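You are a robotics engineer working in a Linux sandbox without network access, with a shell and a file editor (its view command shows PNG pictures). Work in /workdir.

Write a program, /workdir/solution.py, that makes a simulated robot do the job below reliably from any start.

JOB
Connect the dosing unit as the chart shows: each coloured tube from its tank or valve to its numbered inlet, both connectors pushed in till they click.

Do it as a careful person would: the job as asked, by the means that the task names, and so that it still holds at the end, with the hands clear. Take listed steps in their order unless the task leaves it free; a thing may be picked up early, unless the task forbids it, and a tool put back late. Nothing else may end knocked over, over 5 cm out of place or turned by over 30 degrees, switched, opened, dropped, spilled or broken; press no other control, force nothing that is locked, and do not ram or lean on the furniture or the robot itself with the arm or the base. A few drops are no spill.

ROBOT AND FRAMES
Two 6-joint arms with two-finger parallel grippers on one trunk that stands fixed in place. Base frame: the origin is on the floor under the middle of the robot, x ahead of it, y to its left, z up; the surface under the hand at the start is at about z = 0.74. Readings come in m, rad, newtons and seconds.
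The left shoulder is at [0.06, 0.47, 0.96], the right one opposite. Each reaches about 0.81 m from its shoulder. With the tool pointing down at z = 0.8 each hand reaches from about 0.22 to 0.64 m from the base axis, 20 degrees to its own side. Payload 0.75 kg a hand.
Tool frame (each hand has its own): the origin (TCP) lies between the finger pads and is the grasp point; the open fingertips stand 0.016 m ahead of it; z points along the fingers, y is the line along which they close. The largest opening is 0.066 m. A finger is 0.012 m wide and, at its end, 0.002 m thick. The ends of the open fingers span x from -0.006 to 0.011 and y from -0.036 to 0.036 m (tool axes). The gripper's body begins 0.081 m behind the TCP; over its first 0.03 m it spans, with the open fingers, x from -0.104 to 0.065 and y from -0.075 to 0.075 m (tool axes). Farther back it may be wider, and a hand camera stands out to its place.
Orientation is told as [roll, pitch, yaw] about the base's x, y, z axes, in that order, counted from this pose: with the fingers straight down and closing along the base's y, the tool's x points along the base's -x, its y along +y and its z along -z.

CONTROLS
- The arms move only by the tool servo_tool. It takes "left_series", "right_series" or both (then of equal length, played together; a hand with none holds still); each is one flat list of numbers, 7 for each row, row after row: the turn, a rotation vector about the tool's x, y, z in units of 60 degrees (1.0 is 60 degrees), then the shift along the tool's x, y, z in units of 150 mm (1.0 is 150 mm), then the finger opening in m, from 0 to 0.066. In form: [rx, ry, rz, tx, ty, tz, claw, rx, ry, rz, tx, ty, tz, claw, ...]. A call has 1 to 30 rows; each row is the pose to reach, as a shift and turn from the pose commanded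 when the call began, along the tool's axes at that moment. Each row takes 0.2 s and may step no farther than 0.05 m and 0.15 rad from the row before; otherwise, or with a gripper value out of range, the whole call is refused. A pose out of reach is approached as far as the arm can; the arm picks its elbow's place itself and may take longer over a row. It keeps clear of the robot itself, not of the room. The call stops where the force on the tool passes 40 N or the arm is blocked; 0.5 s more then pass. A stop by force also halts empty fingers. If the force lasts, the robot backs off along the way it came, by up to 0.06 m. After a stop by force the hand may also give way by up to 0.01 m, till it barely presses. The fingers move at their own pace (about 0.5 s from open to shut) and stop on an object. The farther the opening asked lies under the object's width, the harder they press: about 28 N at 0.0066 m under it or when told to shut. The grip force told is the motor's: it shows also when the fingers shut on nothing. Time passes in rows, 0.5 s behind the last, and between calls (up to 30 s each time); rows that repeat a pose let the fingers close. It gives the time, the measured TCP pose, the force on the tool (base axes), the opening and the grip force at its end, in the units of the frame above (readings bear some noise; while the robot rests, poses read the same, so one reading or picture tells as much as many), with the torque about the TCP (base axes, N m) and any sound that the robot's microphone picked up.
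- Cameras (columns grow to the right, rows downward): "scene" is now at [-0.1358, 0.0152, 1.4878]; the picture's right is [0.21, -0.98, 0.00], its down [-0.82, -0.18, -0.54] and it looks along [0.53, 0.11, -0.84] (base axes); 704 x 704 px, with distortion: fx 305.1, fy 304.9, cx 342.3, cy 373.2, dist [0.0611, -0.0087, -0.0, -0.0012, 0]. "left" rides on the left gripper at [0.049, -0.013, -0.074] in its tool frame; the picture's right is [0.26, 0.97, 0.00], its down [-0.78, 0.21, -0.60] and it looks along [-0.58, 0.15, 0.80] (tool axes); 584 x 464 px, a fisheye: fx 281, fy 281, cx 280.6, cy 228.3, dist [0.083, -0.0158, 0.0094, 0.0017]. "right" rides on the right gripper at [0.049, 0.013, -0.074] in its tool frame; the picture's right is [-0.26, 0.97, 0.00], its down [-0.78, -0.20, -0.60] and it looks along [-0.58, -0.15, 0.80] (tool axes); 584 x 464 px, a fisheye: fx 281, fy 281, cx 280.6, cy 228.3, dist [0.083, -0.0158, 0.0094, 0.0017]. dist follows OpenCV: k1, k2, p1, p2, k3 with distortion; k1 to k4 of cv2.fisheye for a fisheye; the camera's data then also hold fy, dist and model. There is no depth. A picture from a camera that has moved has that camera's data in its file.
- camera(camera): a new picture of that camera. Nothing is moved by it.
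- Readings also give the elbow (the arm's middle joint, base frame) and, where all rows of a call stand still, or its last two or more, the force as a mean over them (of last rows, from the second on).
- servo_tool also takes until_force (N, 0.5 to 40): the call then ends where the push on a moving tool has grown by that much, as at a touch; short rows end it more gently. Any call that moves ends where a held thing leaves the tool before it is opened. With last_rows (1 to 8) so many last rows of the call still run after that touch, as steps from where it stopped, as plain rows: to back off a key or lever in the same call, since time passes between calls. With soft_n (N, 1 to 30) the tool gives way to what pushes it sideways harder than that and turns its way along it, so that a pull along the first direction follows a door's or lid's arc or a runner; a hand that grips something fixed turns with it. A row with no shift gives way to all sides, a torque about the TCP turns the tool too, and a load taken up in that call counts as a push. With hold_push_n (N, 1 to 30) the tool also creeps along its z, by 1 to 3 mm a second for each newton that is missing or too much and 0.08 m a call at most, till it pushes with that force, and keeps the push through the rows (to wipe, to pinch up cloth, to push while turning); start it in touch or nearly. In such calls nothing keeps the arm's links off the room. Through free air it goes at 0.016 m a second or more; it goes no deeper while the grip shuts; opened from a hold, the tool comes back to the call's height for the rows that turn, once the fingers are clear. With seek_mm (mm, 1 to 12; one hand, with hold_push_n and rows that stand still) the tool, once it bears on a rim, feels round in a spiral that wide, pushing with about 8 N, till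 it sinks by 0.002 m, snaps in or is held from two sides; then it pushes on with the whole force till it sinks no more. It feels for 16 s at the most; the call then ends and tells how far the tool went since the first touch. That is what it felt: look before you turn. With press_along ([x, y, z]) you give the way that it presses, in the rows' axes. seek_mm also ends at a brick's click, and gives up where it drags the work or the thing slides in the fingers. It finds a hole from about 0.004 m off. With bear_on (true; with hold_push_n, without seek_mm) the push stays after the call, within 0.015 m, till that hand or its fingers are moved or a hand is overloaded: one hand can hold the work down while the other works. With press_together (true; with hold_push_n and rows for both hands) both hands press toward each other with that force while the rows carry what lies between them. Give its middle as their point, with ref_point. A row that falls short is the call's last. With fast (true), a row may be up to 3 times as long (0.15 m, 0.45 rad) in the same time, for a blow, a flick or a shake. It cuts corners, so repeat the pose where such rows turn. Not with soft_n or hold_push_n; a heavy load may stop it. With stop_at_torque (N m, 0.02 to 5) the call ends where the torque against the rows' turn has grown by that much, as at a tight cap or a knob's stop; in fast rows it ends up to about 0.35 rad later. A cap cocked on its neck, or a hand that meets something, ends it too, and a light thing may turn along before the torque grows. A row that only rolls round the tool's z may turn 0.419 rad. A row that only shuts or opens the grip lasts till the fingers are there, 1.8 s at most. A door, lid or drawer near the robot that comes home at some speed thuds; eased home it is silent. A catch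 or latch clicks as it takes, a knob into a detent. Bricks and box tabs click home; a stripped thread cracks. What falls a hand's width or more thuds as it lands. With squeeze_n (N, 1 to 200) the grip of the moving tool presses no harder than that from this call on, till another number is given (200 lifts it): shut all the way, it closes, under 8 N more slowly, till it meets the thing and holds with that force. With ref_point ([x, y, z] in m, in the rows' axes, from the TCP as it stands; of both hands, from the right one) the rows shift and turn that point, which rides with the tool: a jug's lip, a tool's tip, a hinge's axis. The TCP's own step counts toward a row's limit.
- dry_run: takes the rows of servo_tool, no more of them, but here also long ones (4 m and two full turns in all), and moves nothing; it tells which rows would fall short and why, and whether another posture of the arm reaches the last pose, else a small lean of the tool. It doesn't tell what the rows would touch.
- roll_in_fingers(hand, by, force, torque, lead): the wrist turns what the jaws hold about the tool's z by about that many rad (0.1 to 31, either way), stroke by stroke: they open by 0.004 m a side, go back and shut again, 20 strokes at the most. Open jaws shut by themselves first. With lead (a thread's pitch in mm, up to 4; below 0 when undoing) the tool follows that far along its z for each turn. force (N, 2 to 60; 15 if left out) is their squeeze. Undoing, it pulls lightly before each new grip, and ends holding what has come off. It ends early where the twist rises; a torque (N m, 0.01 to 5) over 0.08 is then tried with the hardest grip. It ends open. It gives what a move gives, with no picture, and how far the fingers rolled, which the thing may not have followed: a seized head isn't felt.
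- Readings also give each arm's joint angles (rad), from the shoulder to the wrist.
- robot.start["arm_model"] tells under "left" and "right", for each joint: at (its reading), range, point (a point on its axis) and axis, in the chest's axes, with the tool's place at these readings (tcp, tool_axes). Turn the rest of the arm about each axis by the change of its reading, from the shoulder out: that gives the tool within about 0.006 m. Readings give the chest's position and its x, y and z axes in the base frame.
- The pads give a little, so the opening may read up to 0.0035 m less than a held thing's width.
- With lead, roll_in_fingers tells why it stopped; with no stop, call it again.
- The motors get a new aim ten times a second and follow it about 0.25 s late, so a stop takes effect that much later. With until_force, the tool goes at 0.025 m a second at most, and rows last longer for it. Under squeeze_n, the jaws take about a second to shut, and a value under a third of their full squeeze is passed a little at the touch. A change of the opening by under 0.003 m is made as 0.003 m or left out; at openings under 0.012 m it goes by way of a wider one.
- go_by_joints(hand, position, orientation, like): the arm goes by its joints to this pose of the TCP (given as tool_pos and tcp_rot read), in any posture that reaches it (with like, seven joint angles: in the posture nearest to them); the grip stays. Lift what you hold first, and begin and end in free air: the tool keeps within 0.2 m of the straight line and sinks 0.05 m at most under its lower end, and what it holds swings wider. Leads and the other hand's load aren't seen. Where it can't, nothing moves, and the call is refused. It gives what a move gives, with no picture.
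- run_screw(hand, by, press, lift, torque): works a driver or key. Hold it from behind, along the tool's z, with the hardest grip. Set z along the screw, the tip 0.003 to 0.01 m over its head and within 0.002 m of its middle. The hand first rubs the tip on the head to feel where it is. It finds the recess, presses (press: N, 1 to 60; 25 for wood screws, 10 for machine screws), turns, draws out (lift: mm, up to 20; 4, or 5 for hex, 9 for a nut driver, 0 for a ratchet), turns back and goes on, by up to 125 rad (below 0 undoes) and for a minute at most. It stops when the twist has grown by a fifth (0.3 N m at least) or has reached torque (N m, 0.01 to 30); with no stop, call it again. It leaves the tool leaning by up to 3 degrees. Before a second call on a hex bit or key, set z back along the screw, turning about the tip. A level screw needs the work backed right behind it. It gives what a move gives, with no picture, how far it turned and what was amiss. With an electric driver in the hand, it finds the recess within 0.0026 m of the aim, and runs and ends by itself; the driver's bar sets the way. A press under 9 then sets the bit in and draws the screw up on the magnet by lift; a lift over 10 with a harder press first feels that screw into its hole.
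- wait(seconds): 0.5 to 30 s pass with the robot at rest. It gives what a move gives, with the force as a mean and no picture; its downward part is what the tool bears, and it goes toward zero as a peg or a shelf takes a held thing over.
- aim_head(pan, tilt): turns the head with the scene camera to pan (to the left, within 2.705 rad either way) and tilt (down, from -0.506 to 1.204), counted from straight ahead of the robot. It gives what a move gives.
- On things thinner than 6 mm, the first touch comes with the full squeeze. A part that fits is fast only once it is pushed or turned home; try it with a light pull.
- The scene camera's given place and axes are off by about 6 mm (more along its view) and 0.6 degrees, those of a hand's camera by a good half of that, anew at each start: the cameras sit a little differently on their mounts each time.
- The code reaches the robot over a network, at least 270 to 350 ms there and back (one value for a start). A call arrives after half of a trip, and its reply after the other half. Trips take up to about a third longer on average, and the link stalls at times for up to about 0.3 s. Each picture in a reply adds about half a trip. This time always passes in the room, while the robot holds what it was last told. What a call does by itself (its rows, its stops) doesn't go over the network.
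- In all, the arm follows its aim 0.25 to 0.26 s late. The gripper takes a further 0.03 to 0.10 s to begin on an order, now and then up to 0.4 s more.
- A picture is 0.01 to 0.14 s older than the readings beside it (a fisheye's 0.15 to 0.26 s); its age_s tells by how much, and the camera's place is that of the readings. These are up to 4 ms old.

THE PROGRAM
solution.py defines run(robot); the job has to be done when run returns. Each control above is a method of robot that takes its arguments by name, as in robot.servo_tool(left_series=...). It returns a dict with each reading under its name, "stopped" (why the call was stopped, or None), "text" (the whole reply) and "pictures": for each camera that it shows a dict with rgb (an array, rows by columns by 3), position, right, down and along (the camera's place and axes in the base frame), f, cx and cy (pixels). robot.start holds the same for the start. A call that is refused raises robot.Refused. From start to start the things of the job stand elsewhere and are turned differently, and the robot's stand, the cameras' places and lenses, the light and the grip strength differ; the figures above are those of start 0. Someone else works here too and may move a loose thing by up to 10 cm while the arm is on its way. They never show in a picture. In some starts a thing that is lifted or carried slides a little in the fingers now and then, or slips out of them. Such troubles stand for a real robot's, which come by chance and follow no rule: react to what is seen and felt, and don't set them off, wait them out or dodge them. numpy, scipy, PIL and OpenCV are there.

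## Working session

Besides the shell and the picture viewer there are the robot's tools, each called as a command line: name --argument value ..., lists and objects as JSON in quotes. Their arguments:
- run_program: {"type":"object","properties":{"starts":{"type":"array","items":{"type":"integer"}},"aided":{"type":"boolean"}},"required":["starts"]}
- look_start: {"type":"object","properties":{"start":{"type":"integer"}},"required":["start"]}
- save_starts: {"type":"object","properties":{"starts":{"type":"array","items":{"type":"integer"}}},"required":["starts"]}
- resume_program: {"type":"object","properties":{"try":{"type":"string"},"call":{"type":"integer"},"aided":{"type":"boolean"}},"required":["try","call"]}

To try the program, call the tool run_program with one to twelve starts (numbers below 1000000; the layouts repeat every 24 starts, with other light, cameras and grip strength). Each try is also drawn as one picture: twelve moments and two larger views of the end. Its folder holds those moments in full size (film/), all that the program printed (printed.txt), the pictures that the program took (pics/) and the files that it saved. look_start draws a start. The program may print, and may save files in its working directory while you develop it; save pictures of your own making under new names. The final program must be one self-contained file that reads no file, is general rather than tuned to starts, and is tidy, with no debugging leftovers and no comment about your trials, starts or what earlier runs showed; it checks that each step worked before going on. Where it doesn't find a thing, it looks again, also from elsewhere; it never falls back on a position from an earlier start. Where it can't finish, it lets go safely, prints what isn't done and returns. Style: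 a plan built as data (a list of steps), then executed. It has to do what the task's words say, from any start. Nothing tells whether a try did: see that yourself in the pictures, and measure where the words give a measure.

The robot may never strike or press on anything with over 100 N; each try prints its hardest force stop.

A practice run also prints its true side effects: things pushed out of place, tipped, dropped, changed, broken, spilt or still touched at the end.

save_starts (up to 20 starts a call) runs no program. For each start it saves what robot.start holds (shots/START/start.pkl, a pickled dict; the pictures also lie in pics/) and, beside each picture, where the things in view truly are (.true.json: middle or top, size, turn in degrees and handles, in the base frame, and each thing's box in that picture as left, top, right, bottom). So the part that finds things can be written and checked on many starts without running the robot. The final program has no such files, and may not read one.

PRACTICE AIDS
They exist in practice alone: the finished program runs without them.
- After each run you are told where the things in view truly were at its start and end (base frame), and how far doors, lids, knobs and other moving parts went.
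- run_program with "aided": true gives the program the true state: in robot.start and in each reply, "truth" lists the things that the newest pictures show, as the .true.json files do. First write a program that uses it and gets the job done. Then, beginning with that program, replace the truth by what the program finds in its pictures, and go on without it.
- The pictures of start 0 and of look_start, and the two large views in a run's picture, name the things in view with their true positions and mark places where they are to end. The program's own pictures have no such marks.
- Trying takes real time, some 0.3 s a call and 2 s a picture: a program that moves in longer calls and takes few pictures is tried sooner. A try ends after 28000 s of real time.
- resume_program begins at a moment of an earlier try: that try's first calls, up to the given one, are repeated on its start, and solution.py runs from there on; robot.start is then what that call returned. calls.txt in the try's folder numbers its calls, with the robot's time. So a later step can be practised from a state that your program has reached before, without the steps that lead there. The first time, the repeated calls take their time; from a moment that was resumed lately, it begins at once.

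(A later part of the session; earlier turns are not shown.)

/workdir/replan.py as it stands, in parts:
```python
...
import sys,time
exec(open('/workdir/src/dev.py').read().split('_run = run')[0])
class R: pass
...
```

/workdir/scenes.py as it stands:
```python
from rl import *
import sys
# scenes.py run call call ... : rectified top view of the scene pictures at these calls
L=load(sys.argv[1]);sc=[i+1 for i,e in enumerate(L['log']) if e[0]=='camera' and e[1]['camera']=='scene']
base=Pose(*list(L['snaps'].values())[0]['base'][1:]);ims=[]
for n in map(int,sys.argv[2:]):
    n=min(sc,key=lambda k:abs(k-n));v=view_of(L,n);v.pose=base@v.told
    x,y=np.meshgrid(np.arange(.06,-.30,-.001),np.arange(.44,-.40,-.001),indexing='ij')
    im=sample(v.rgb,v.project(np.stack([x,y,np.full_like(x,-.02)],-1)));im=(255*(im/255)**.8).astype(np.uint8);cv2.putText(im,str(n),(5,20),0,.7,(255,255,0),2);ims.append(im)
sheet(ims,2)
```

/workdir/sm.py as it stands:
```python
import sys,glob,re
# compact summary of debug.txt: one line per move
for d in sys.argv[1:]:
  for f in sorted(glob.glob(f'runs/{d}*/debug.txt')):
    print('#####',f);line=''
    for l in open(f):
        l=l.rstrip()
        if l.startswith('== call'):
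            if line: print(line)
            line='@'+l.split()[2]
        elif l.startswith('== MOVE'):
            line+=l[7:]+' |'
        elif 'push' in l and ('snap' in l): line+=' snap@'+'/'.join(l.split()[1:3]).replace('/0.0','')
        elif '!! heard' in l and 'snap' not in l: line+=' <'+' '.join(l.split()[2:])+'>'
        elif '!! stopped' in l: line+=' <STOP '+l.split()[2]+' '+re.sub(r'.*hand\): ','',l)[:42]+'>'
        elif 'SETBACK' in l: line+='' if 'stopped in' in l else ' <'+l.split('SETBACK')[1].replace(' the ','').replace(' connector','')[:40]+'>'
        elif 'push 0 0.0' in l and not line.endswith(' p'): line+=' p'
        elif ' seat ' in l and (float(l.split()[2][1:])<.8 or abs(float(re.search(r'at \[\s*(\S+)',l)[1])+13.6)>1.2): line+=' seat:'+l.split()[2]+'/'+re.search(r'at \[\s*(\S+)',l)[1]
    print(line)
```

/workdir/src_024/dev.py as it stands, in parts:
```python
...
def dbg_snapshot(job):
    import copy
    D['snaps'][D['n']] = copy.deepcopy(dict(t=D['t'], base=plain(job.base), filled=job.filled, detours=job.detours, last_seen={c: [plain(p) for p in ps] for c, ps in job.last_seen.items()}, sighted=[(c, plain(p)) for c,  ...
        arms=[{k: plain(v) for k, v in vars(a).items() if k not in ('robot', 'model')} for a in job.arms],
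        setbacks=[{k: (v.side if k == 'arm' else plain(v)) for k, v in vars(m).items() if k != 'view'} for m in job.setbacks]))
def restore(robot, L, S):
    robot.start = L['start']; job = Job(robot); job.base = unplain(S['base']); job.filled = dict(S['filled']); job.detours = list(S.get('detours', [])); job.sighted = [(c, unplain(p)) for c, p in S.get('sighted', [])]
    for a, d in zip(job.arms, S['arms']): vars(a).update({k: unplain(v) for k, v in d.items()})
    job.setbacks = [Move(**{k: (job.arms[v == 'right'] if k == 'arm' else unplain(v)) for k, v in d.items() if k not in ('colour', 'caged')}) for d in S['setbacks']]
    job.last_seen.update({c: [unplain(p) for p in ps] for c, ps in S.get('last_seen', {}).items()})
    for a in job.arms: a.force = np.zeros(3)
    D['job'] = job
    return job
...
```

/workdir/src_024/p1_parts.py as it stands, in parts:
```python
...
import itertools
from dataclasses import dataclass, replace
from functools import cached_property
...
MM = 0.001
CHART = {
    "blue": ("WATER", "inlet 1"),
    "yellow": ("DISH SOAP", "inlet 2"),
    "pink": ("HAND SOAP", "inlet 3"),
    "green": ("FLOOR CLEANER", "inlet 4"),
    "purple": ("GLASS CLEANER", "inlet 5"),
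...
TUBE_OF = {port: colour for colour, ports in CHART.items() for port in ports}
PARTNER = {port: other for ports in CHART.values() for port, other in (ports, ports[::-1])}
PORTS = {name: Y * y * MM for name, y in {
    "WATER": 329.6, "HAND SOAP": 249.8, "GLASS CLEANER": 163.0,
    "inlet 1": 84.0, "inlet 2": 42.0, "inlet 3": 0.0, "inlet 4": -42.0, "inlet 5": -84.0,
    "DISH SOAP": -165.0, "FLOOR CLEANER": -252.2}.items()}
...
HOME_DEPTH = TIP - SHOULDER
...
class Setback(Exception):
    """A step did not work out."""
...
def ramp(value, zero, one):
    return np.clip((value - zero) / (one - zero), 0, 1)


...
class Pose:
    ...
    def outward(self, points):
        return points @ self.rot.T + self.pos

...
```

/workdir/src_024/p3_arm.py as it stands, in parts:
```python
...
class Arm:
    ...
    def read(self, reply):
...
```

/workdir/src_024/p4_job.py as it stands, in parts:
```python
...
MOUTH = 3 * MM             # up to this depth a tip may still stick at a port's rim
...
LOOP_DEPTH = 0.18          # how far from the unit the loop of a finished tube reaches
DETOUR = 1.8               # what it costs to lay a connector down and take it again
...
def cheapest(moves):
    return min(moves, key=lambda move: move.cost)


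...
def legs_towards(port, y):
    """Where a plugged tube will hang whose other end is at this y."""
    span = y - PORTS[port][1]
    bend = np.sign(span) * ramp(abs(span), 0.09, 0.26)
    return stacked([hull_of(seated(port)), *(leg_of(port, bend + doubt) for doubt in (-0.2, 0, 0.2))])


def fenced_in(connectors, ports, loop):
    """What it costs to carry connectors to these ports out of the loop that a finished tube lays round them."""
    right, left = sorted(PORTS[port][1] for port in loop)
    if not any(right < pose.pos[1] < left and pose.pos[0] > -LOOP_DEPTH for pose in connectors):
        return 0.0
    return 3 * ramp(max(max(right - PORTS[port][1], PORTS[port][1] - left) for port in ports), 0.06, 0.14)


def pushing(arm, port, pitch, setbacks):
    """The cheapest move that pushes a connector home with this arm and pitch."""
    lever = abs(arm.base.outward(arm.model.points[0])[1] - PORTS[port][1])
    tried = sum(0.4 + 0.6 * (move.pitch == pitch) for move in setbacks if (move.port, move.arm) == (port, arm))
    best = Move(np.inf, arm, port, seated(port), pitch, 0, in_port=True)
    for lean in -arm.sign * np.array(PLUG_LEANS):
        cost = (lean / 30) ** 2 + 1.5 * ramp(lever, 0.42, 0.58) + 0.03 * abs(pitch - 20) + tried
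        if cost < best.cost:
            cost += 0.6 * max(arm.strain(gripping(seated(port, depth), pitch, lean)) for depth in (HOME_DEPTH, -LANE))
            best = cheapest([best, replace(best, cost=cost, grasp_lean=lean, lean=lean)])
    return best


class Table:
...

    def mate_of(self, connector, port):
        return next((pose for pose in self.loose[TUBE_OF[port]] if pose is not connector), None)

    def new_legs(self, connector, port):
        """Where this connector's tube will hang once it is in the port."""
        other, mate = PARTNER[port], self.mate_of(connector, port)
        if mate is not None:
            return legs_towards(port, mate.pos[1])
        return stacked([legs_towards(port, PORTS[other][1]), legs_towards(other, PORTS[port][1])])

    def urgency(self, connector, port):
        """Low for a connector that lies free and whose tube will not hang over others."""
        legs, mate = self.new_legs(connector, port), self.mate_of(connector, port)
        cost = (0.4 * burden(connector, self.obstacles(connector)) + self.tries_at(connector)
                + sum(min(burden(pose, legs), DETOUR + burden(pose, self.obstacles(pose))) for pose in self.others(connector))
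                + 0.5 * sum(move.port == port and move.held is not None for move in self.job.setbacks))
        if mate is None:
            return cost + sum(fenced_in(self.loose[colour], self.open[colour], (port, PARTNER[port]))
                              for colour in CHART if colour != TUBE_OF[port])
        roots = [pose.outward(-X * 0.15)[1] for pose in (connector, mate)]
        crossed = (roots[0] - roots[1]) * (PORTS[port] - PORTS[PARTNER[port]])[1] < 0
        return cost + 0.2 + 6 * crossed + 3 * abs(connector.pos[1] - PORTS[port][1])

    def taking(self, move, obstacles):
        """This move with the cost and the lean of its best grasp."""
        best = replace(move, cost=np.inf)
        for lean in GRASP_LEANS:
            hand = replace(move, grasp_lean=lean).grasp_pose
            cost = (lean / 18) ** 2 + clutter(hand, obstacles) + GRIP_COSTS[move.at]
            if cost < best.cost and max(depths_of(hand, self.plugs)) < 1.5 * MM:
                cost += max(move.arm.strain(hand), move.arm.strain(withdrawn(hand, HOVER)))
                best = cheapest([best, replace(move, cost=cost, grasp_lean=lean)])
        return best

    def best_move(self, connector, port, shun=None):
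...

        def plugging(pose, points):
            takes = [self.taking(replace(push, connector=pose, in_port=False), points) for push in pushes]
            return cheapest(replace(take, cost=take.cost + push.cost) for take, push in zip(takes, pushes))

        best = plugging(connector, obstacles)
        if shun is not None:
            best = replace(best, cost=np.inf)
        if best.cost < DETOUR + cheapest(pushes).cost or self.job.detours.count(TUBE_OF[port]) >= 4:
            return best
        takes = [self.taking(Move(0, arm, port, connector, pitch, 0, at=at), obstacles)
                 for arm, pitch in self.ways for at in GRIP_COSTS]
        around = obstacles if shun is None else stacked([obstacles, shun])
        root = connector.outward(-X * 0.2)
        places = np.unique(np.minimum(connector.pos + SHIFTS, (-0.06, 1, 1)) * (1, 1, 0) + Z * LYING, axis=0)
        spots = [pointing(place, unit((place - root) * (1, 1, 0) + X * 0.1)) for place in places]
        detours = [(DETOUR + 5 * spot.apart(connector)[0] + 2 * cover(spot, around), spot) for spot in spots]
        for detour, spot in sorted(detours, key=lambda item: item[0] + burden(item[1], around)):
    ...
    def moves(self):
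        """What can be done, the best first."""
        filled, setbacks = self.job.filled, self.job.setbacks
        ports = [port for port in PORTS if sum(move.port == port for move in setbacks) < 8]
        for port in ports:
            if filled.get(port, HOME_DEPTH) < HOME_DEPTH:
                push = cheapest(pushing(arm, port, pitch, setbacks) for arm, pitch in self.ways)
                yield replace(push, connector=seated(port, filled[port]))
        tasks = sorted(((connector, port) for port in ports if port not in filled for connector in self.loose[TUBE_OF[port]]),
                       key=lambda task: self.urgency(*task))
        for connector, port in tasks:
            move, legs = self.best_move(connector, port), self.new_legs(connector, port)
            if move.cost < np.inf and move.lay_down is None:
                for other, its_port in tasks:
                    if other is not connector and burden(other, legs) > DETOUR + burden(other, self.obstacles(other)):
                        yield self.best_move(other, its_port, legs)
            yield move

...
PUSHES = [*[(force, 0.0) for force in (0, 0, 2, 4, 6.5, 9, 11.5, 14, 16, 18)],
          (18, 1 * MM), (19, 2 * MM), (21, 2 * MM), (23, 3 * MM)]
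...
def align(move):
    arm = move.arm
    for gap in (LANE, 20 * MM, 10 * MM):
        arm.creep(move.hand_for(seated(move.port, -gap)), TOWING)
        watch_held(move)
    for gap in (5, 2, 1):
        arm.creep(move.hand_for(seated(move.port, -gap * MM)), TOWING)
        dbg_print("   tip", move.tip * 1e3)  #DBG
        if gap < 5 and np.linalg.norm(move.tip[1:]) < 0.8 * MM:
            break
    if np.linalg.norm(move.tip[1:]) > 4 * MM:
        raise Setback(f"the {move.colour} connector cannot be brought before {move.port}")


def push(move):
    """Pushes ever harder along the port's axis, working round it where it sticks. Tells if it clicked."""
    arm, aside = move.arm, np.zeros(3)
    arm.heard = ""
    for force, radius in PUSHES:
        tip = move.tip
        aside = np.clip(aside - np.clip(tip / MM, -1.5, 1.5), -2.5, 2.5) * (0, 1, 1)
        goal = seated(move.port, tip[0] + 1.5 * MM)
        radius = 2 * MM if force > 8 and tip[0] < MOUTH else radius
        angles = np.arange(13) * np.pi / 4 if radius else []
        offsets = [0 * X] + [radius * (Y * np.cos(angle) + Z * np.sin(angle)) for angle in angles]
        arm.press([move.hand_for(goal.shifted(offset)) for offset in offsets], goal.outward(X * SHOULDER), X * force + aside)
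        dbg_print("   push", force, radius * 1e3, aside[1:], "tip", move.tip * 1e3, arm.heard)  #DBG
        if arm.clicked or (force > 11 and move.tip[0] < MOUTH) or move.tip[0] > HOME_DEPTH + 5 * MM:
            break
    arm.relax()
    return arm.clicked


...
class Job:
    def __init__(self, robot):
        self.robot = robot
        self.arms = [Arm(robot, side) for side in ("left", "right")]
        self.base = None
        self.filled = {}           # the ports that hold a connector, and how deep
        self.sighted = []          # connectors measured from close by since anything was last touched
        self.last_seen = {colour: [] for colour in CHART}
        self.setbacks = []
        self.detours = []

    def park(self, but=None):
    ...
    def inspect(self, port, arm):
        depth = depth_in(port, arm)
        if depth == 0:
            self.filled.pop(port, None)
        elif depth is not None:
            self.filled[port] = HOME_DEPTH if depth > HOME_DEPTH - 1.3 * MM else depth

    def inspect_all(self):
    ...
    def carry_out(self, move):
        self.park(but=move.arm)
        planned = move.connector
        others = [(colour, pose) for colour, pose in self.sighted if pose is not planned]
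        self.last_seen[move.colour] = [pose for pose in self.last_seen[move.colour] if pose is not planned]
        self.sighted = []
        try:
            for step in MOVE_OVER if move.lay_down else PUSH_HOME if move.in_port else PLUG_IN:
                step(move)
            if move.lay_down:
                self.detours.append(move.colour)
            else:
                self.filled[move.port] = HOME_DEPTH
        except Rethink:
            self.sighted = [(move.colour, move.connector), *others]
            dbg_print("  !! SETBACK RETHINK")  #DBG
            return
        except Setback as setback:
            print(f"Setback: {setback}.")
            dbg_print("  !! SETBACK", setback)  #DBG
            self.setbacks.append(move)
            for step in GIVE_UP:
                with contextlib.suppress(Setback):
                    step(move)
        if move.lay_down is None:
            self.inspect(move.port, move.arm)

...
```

View /workdir/v/a.png

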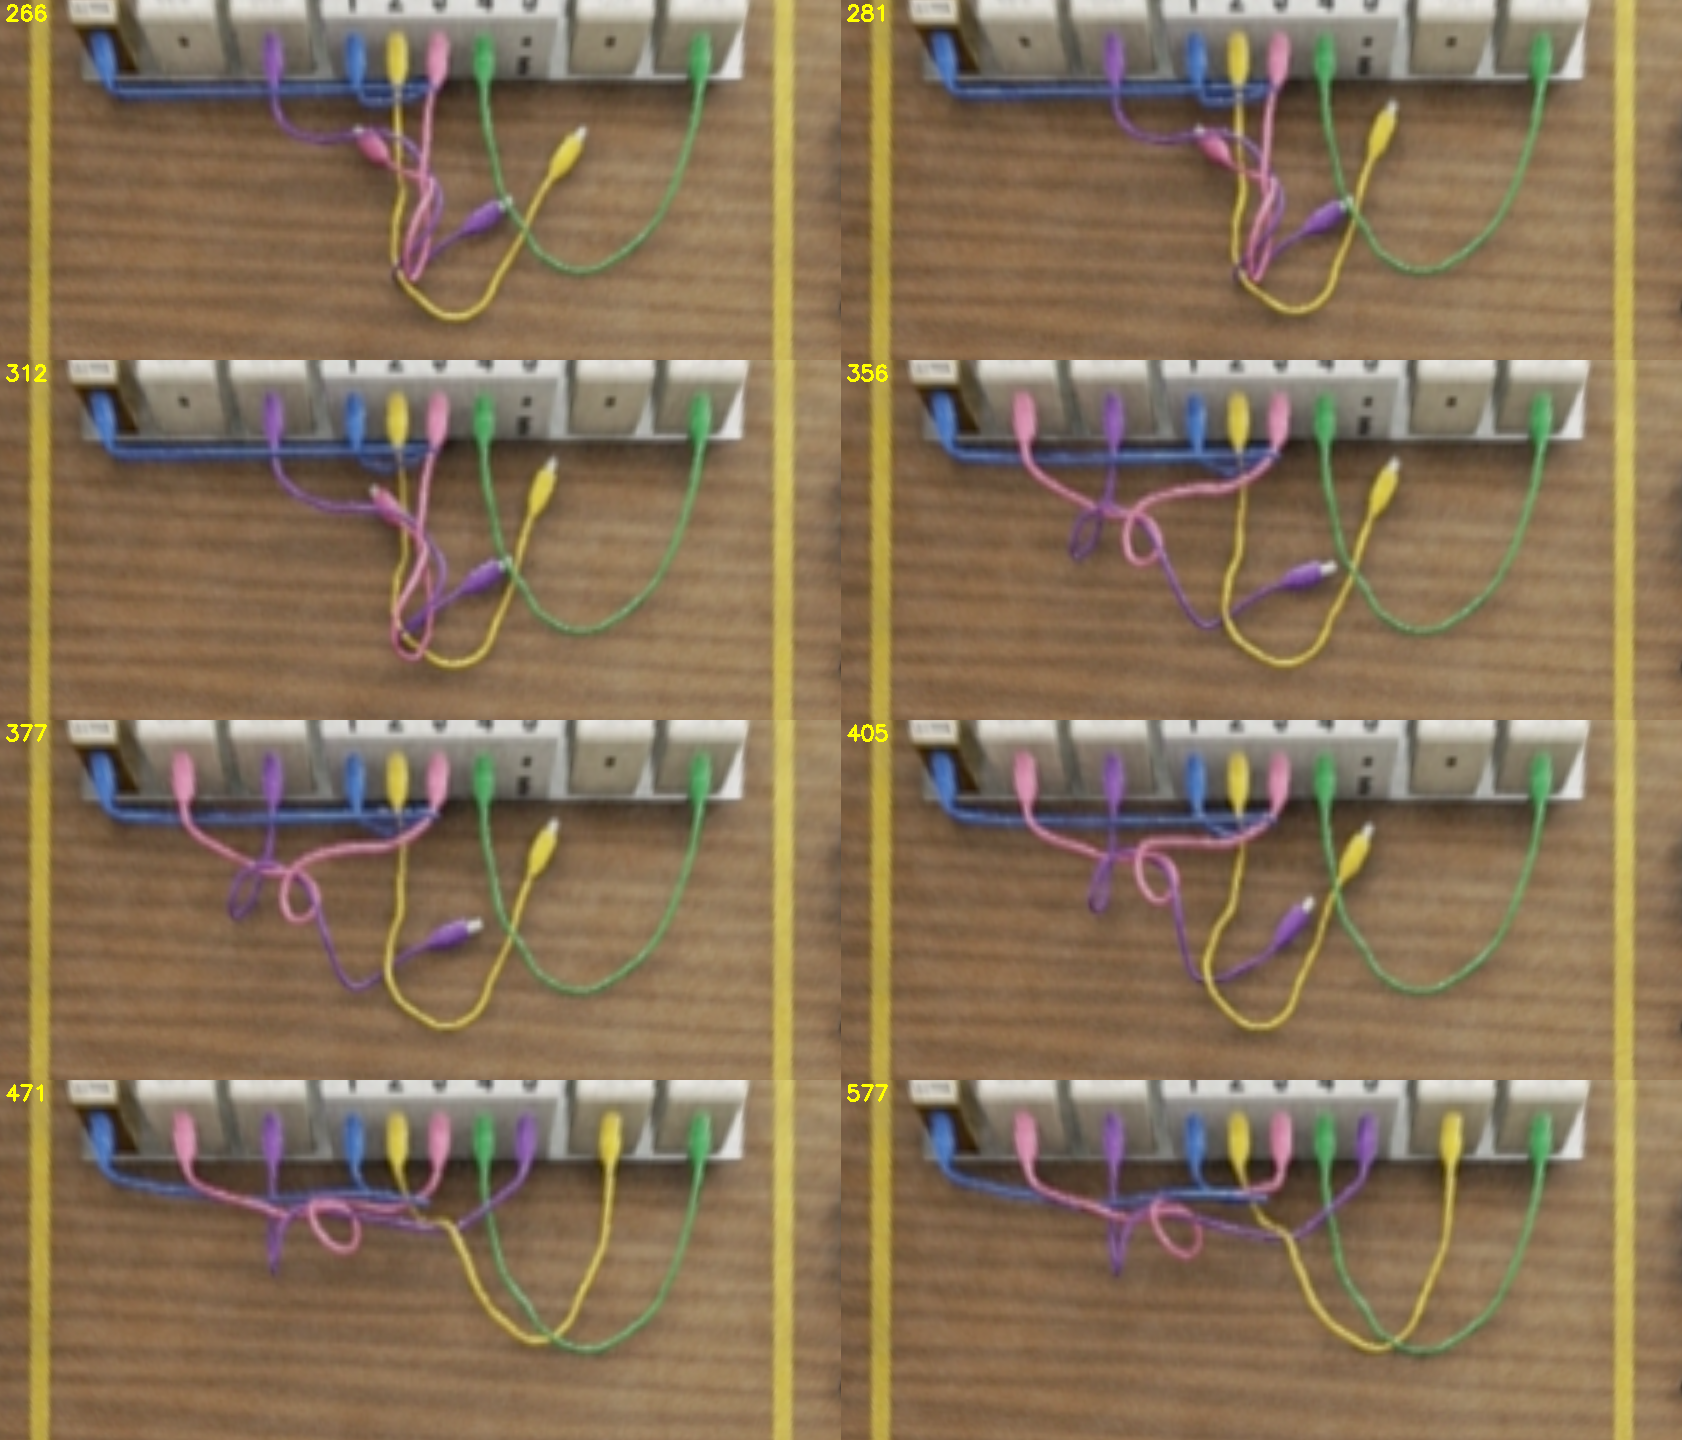

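```bash
cd /workdir; python sm.py 024_start47 | head -9; python scenes.py 024_start47 27 95 130 165 200 233
```

```text
##### runs/024_start47/debug.txt
@27 blu(-97,316,36) WATER l P18 L0/0 c0.1 k0.0 | p snap@18/1.0
@62 pur(-86,58,-12) GLASS l P18 L10/0 c0.4 k0.0 | p snap@18
@96 yel(-103,-56,12) i2 l P18 L-20/-10 c1.8 k0.0 | p snap@18
@130 gre(-86,-231,23) i4 r P12 L0/10 c0.4 k0.0 | p snap@14
@162 gre(-64,-281,-48) FLOOR r P18 L0/0 c0.1 k0.0 | p snap@18
@197 blu(-51,256,9) i1 l P18 L0/0 c0.1 k0.0 | p snap@16
@230 pin(-142,221,35) i3 l P18 L0/-20 c1.0 k0.0 | p snap@18/1.0
@266 yel(-78,-131,-32) DISH  r P24 L20/0 c1.4 k0.0 | <STOP 275 the held thing left the tool; the commande> seat:q0.00/-13.1
```

View /workdir/v/a.png

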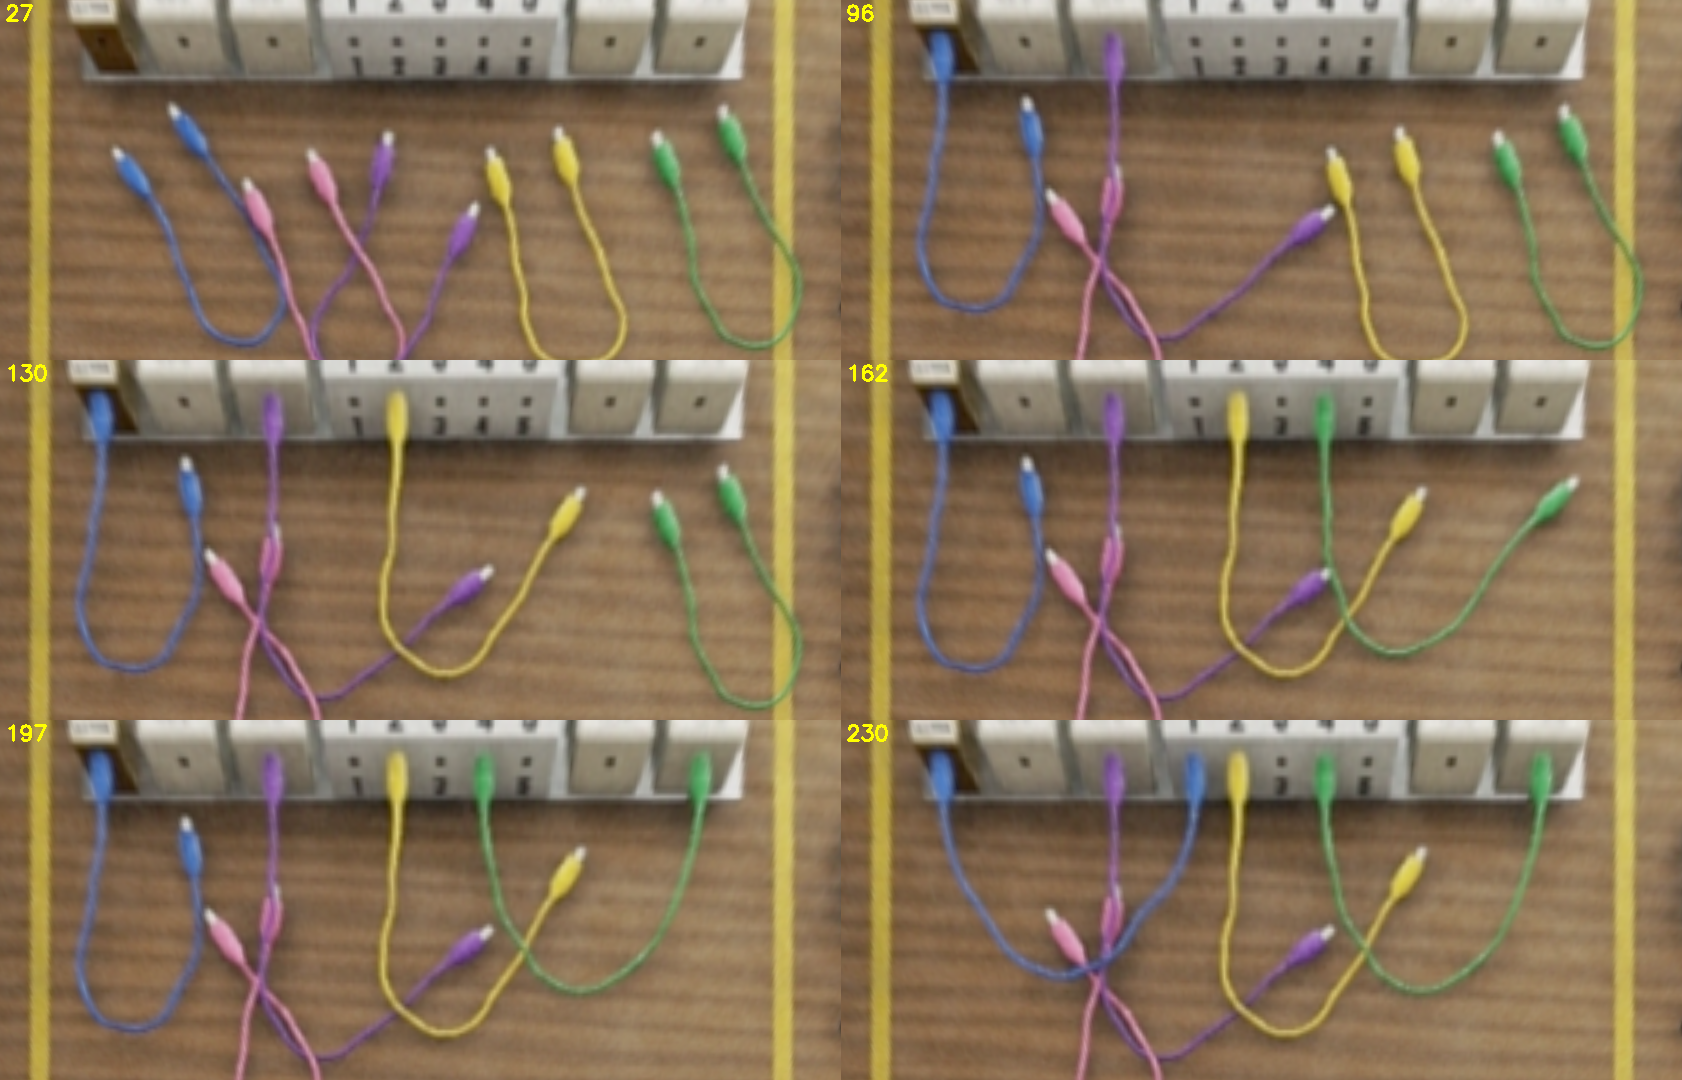

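```bash
cd /workdir; R="023_start25 023_start28 023_start37 023_start38 023_start40 023_start41 023_start42 023_start43"; python - <<'E'
def sub(f,a,b):
    s=open(f).read();assert s.count(a)==1,(f,a,s.count(a));open(f,'w').write(s.replace(a,b))
J='src/p4_job.py';A='src/p3_arm.py'
s=open(J).read();a=s.index('def fenced_in');b=s.index('def pushing(')
s=s[:a]+'''def fenced_in(connector, port, loop):
    """What it costs to carry a connector to its port out of the loop that a finished tube lays round it."""
    (x, y, _), goal = connector.pos, PORTS[port][1]
    right, left = sorted(PORTS[end][1] for end in loop)
    caught = right < y < left and x > -LOOP_DEPTH and not right < goal < left
    return 4 * caught * ramp(x, -0.05, -0.11) * ramp(abs(y - goal), 0.08, 0.18)


'''+s[b:]
open(J,'w').write(s)
sub(J,'''    def mate_of(self, connector, port):
        return next((pose for pose in self.loose[TUBE_OF[port]] if pose is not connector), None)

''','''    def tasks(self):
        """The loose connectors with their ports, paired so that no tube crosses itself."""
        for colour, poses in self.loose.items():
            ports = sorted(self.open[colour], key=lambda port: PORTS[port][1])
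            poses = sorted(poses, key=lambda pose: pose.outward(-X * 0.15)[1])
            yield from zip(poses, ports) if len(poses) == len(ports) else itertools.product(poses, ports)

''')
sub(J,'''        other, mate = PARTNER[port], self.mate_of(connector, port)
        if mate is not None:
            return legs_towards(port, mate.pos[1])
''','''        for mate in self.loose[TUBE_OF[port]]:
            if mate is not connector:
                return legs_towards(port, mate.pos[1])
        other = PARTNER[port]
''')
sub(J,'''        legs, mate = self.new_legs(connector, port), self.mate_of(connector, port)
''','''        legs, loop = self.new_legs(connector, port), CHART[TUBE_OF[port]]
''')
s=open(J).read();a=s.index('        if mate is None:\n');b=s.index('    def taking(')
s=s[:a]+'''        if PARTNER[port] in self.job.filled:
            return cost + sum(fenced_in(*task, loop) for task in self.tasks())
        return cost + 0.2 + 3 * abs(connector.pos[1] - PORTS[port][1])

'''+s[b:]
open(J,'w').write(s)
sub(J,"not right < goal < left","not right <= goal <= left")
sub(J,'''        tasks = sorted(((connector, port) for port in ports if port not in filled for connector in self.loose[TUBE_OF[port]]),
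                       key=lambda task: self.urgency(*task))
''','''        tasks = sorted((task for task in self.tasks() if task[1] in ports), key=lambda task: self.urgency(*task))
''')
sub(J,'''    if np.linalg.norm(move.tip[1:]) > 4 * MM:
        raise Setback(f"the {move.colour} connector cannot be brought before {move.port}")
''','')
sub(J,'''    arm.heard = ""
    for force, radius in PUSHES:
        tip = move.tip
''','''    arm.heard = ""
    for force, radius in PUSHES:
        tip = move.tip
        if tip[0] < MOUTH and np.linalg.norm(tip[1:]) > 4 * MM:
            break
''')
sub(J,'''        if best.cost < DETOUR + cheapest(pushes).cost or self.job.detours.count(TUBE_OF[port]) >= 4:
''','''        if best.cost < DETOUR + cheapest(pushes).cost or self.job.detours[TUBE_OF[port]] >= 4:
''')
sub(J,'''        self.detours = []
''','''        self.detours = Counter()   # how often each tube was laid elsewhere
        self.clicks = Counter()    # how often each port has clicked
''')
sub(J,'''                self.detours.append(move.colour)
            else:
''','''                self.detours[move.colour] += 1
            else:
                self.clicks[move.port] += 1
''')
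sub(J,'''            self.filled[port] = HOME_DEPTH if depth > HOME_DEPTH - 1.3 * MM else depth
''','''            allowance = (0.7 + 0.6 * self.clicks[port]) * MM
            self.filled[port] = HOME_DEPTH if depth > HOME_DEPTH - allowance else depth
''')
sub(J,'''        others = [(colour, pose) for colour, pose in self.sighted if pose is not planned]
''','''        others = [(colour, pose) for colour, pose in self.sighted if pose is not planned]
        seen_close = len(others) < len(self.sighted)
''')
sub(J,'''            self.sighted = [(move.colour, move.connector), *others]
''','''            self.sighted = [(move.colour, move.connector), *others]
            if seen_close:
                self.setbacks.append(move)
''')
sub('src/p1_parts.py','from dataclasses','from collections import Counter\nfrom dataclasses')
sub('src/dev.py',"job.detours = list(S.get('detours', []))","job.detours = Counter(S.get('detours', [])); job.clicks = Counter(S.get('clicks', list(S['filled'])))")
sub('src/dev.py',"detours=job.detours,","detours=job.detours, clicks=job.clicks,")
E
python build.py dev; R="$R 024_start44 024_start45 024_start46 024_start47 024_start48 024_start49 024_start50 024_start51 024_start52 024_start53 024_start54 024_start55"; echo $R | tr ' ' '\n' | xargs -P2 -I{} sh -c 'python replan.py {} > v/new2_{}.txt 2>v/err_{}.txt'; tail -n1 -q v/err_*.txt | sort | uniq -c;  python - $R <<'E'
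import sys,re
for r in sys.argv[1:]:
    old={}
    if r.startswith('023'):
        for l in open(f'v/new_{r}.txt'): old[l.split()[0]]=' '.join(l.split()[1:-1])
    else:
        for l in open(f'runs/{r}/debug.txt'):
            if l.startswith('== call'): n=l.split()[2]
            if l.startswith('== MOVE'): old[n]=' '.join(l.split()[2:])
    for l in open(f'v/new2_{r}.txt'):
        n=l.split()[0];new=' '.join(l.split()[1:-1])
        if n in old and (old[n].split()[1:2],old[n][:3])!=(new.split()[1:2],new[:3]): print(r[4:],n,old[n],' => ',new)
E
```

```text
1609 lines
start25 172 blu(-143,247,-47) i1 l P12 L-10/0 c2.7 k2.2  =>  pin(-109,140,-24) i3 l P24 L10/-10 c0.9 k0.0
start45 299 pin(-131,178,12) HAND l P24 L10/0 c3.6 k3.2  =>  pur(-67,-11,-32) i5 r P24 L10/0 c0.5 k0.1
start46 130 yel(-111,-132,12) DISH r P24 L-10/0 c1.3 k0.9  =>  pin(-101,178,36) HAND l P18 L-10/0 c0.9 k0.5
start47 197 blu(-51,256,9) i1 l P18 L0/0 c0.1 k0.0  =>  pin(-143,221,36) i3 l P18 L0/-20 c1.0 k0.0
start47 266 yel(-78,-131,-32) DISH r P24 L20/0 c1.4 k0.0  =>  pur(-142,-46,-59) i5 r P18 L10/0 c0.9 k0.6
start48 95 pin(-58,186,-4) HAND l P18 L0/0 c0.1 k0.0  =>  gre(-49,-195,8) i4 r P12 L10/10 c0.8 k0.0
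start48 128 pur(-73,62,0) GLASS l P18 L0/0 c0.1 k0.0  =>  gre(-49,-195,8) i4 r P12 L10/10 c0.8 k0.0
start48 161 yel(-57,-100,0) i2 r P30 L0/20 c2.0 k0.0  =>  gre(-49,-195,8) i4 r P12 L10/10 c0.8 k0.0
start48 184 blu(-69,341,-13) WATER l P18 L20/0 c1.4 k0.0  =>  gre(-49,-195,8) i4 r P12 L10/10 c0.8 k0.0
start48 331 pin(-63,115,-23) i3 l P18 L0/-20 c0.9 k0.0  =>  blu(-88,272,-1) i1 l P12 L0/0 c1.7 k1.5
start49 296 pur(-84,48,35) GLASS l P12 L-10/0 c1.0 k0.1  =>  gre(-50,-218,-12) i4 r P24 L0/10 c0.3 k0.0
start50 160 pur(-95,42,-12) GLASS l P30 L-10/0 c0.7 k0.0  =>  pin(-73,226,59) HAND l P18 L0/0 c0.1 k0.0
start51 96 gre(-68,-267,36) FLOOR r P12 L-20/0 c1.5 k0.0  =>  yel(-48,-59,-24) i2 r P30 L20/20 c3.0 k0.0
start51 207 pur(-40,-19,0) i5 r P18 L0/0 c3.6 k0.0 TUBE TO(-60,-64)  =>  blu(-118,342,47) WATER l P18 L-10/0 c0.8 k0.0
start53 60 yel(-55,-145,15) DISH r P18 L-20/0 c1.3 k0.0  =>  pin(-77,130,-1) i3 l P24 L0/-10 c0.6 k0.0
start53 96 pur(-72,40,12) GLASS l P18 L0/0 c0.1 k0.0  =>  pin(-77,130,0) i3 l P24 L0/-10 c0.6 k0.0
start53 111 pur(-78,40,12) GLASS l P24 L0/0 c0.5 k0.0  =>  pin(-77,130,0) i3 l P24 L0/-10 c0.6 k0.0
start53 160 pur(-96,64,23) GLASS l P12 L0/0 c1.0 k0.0  =>  yel(-76,-79,6) i2 l P24 L-20/0 c2.4 k0.0
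```

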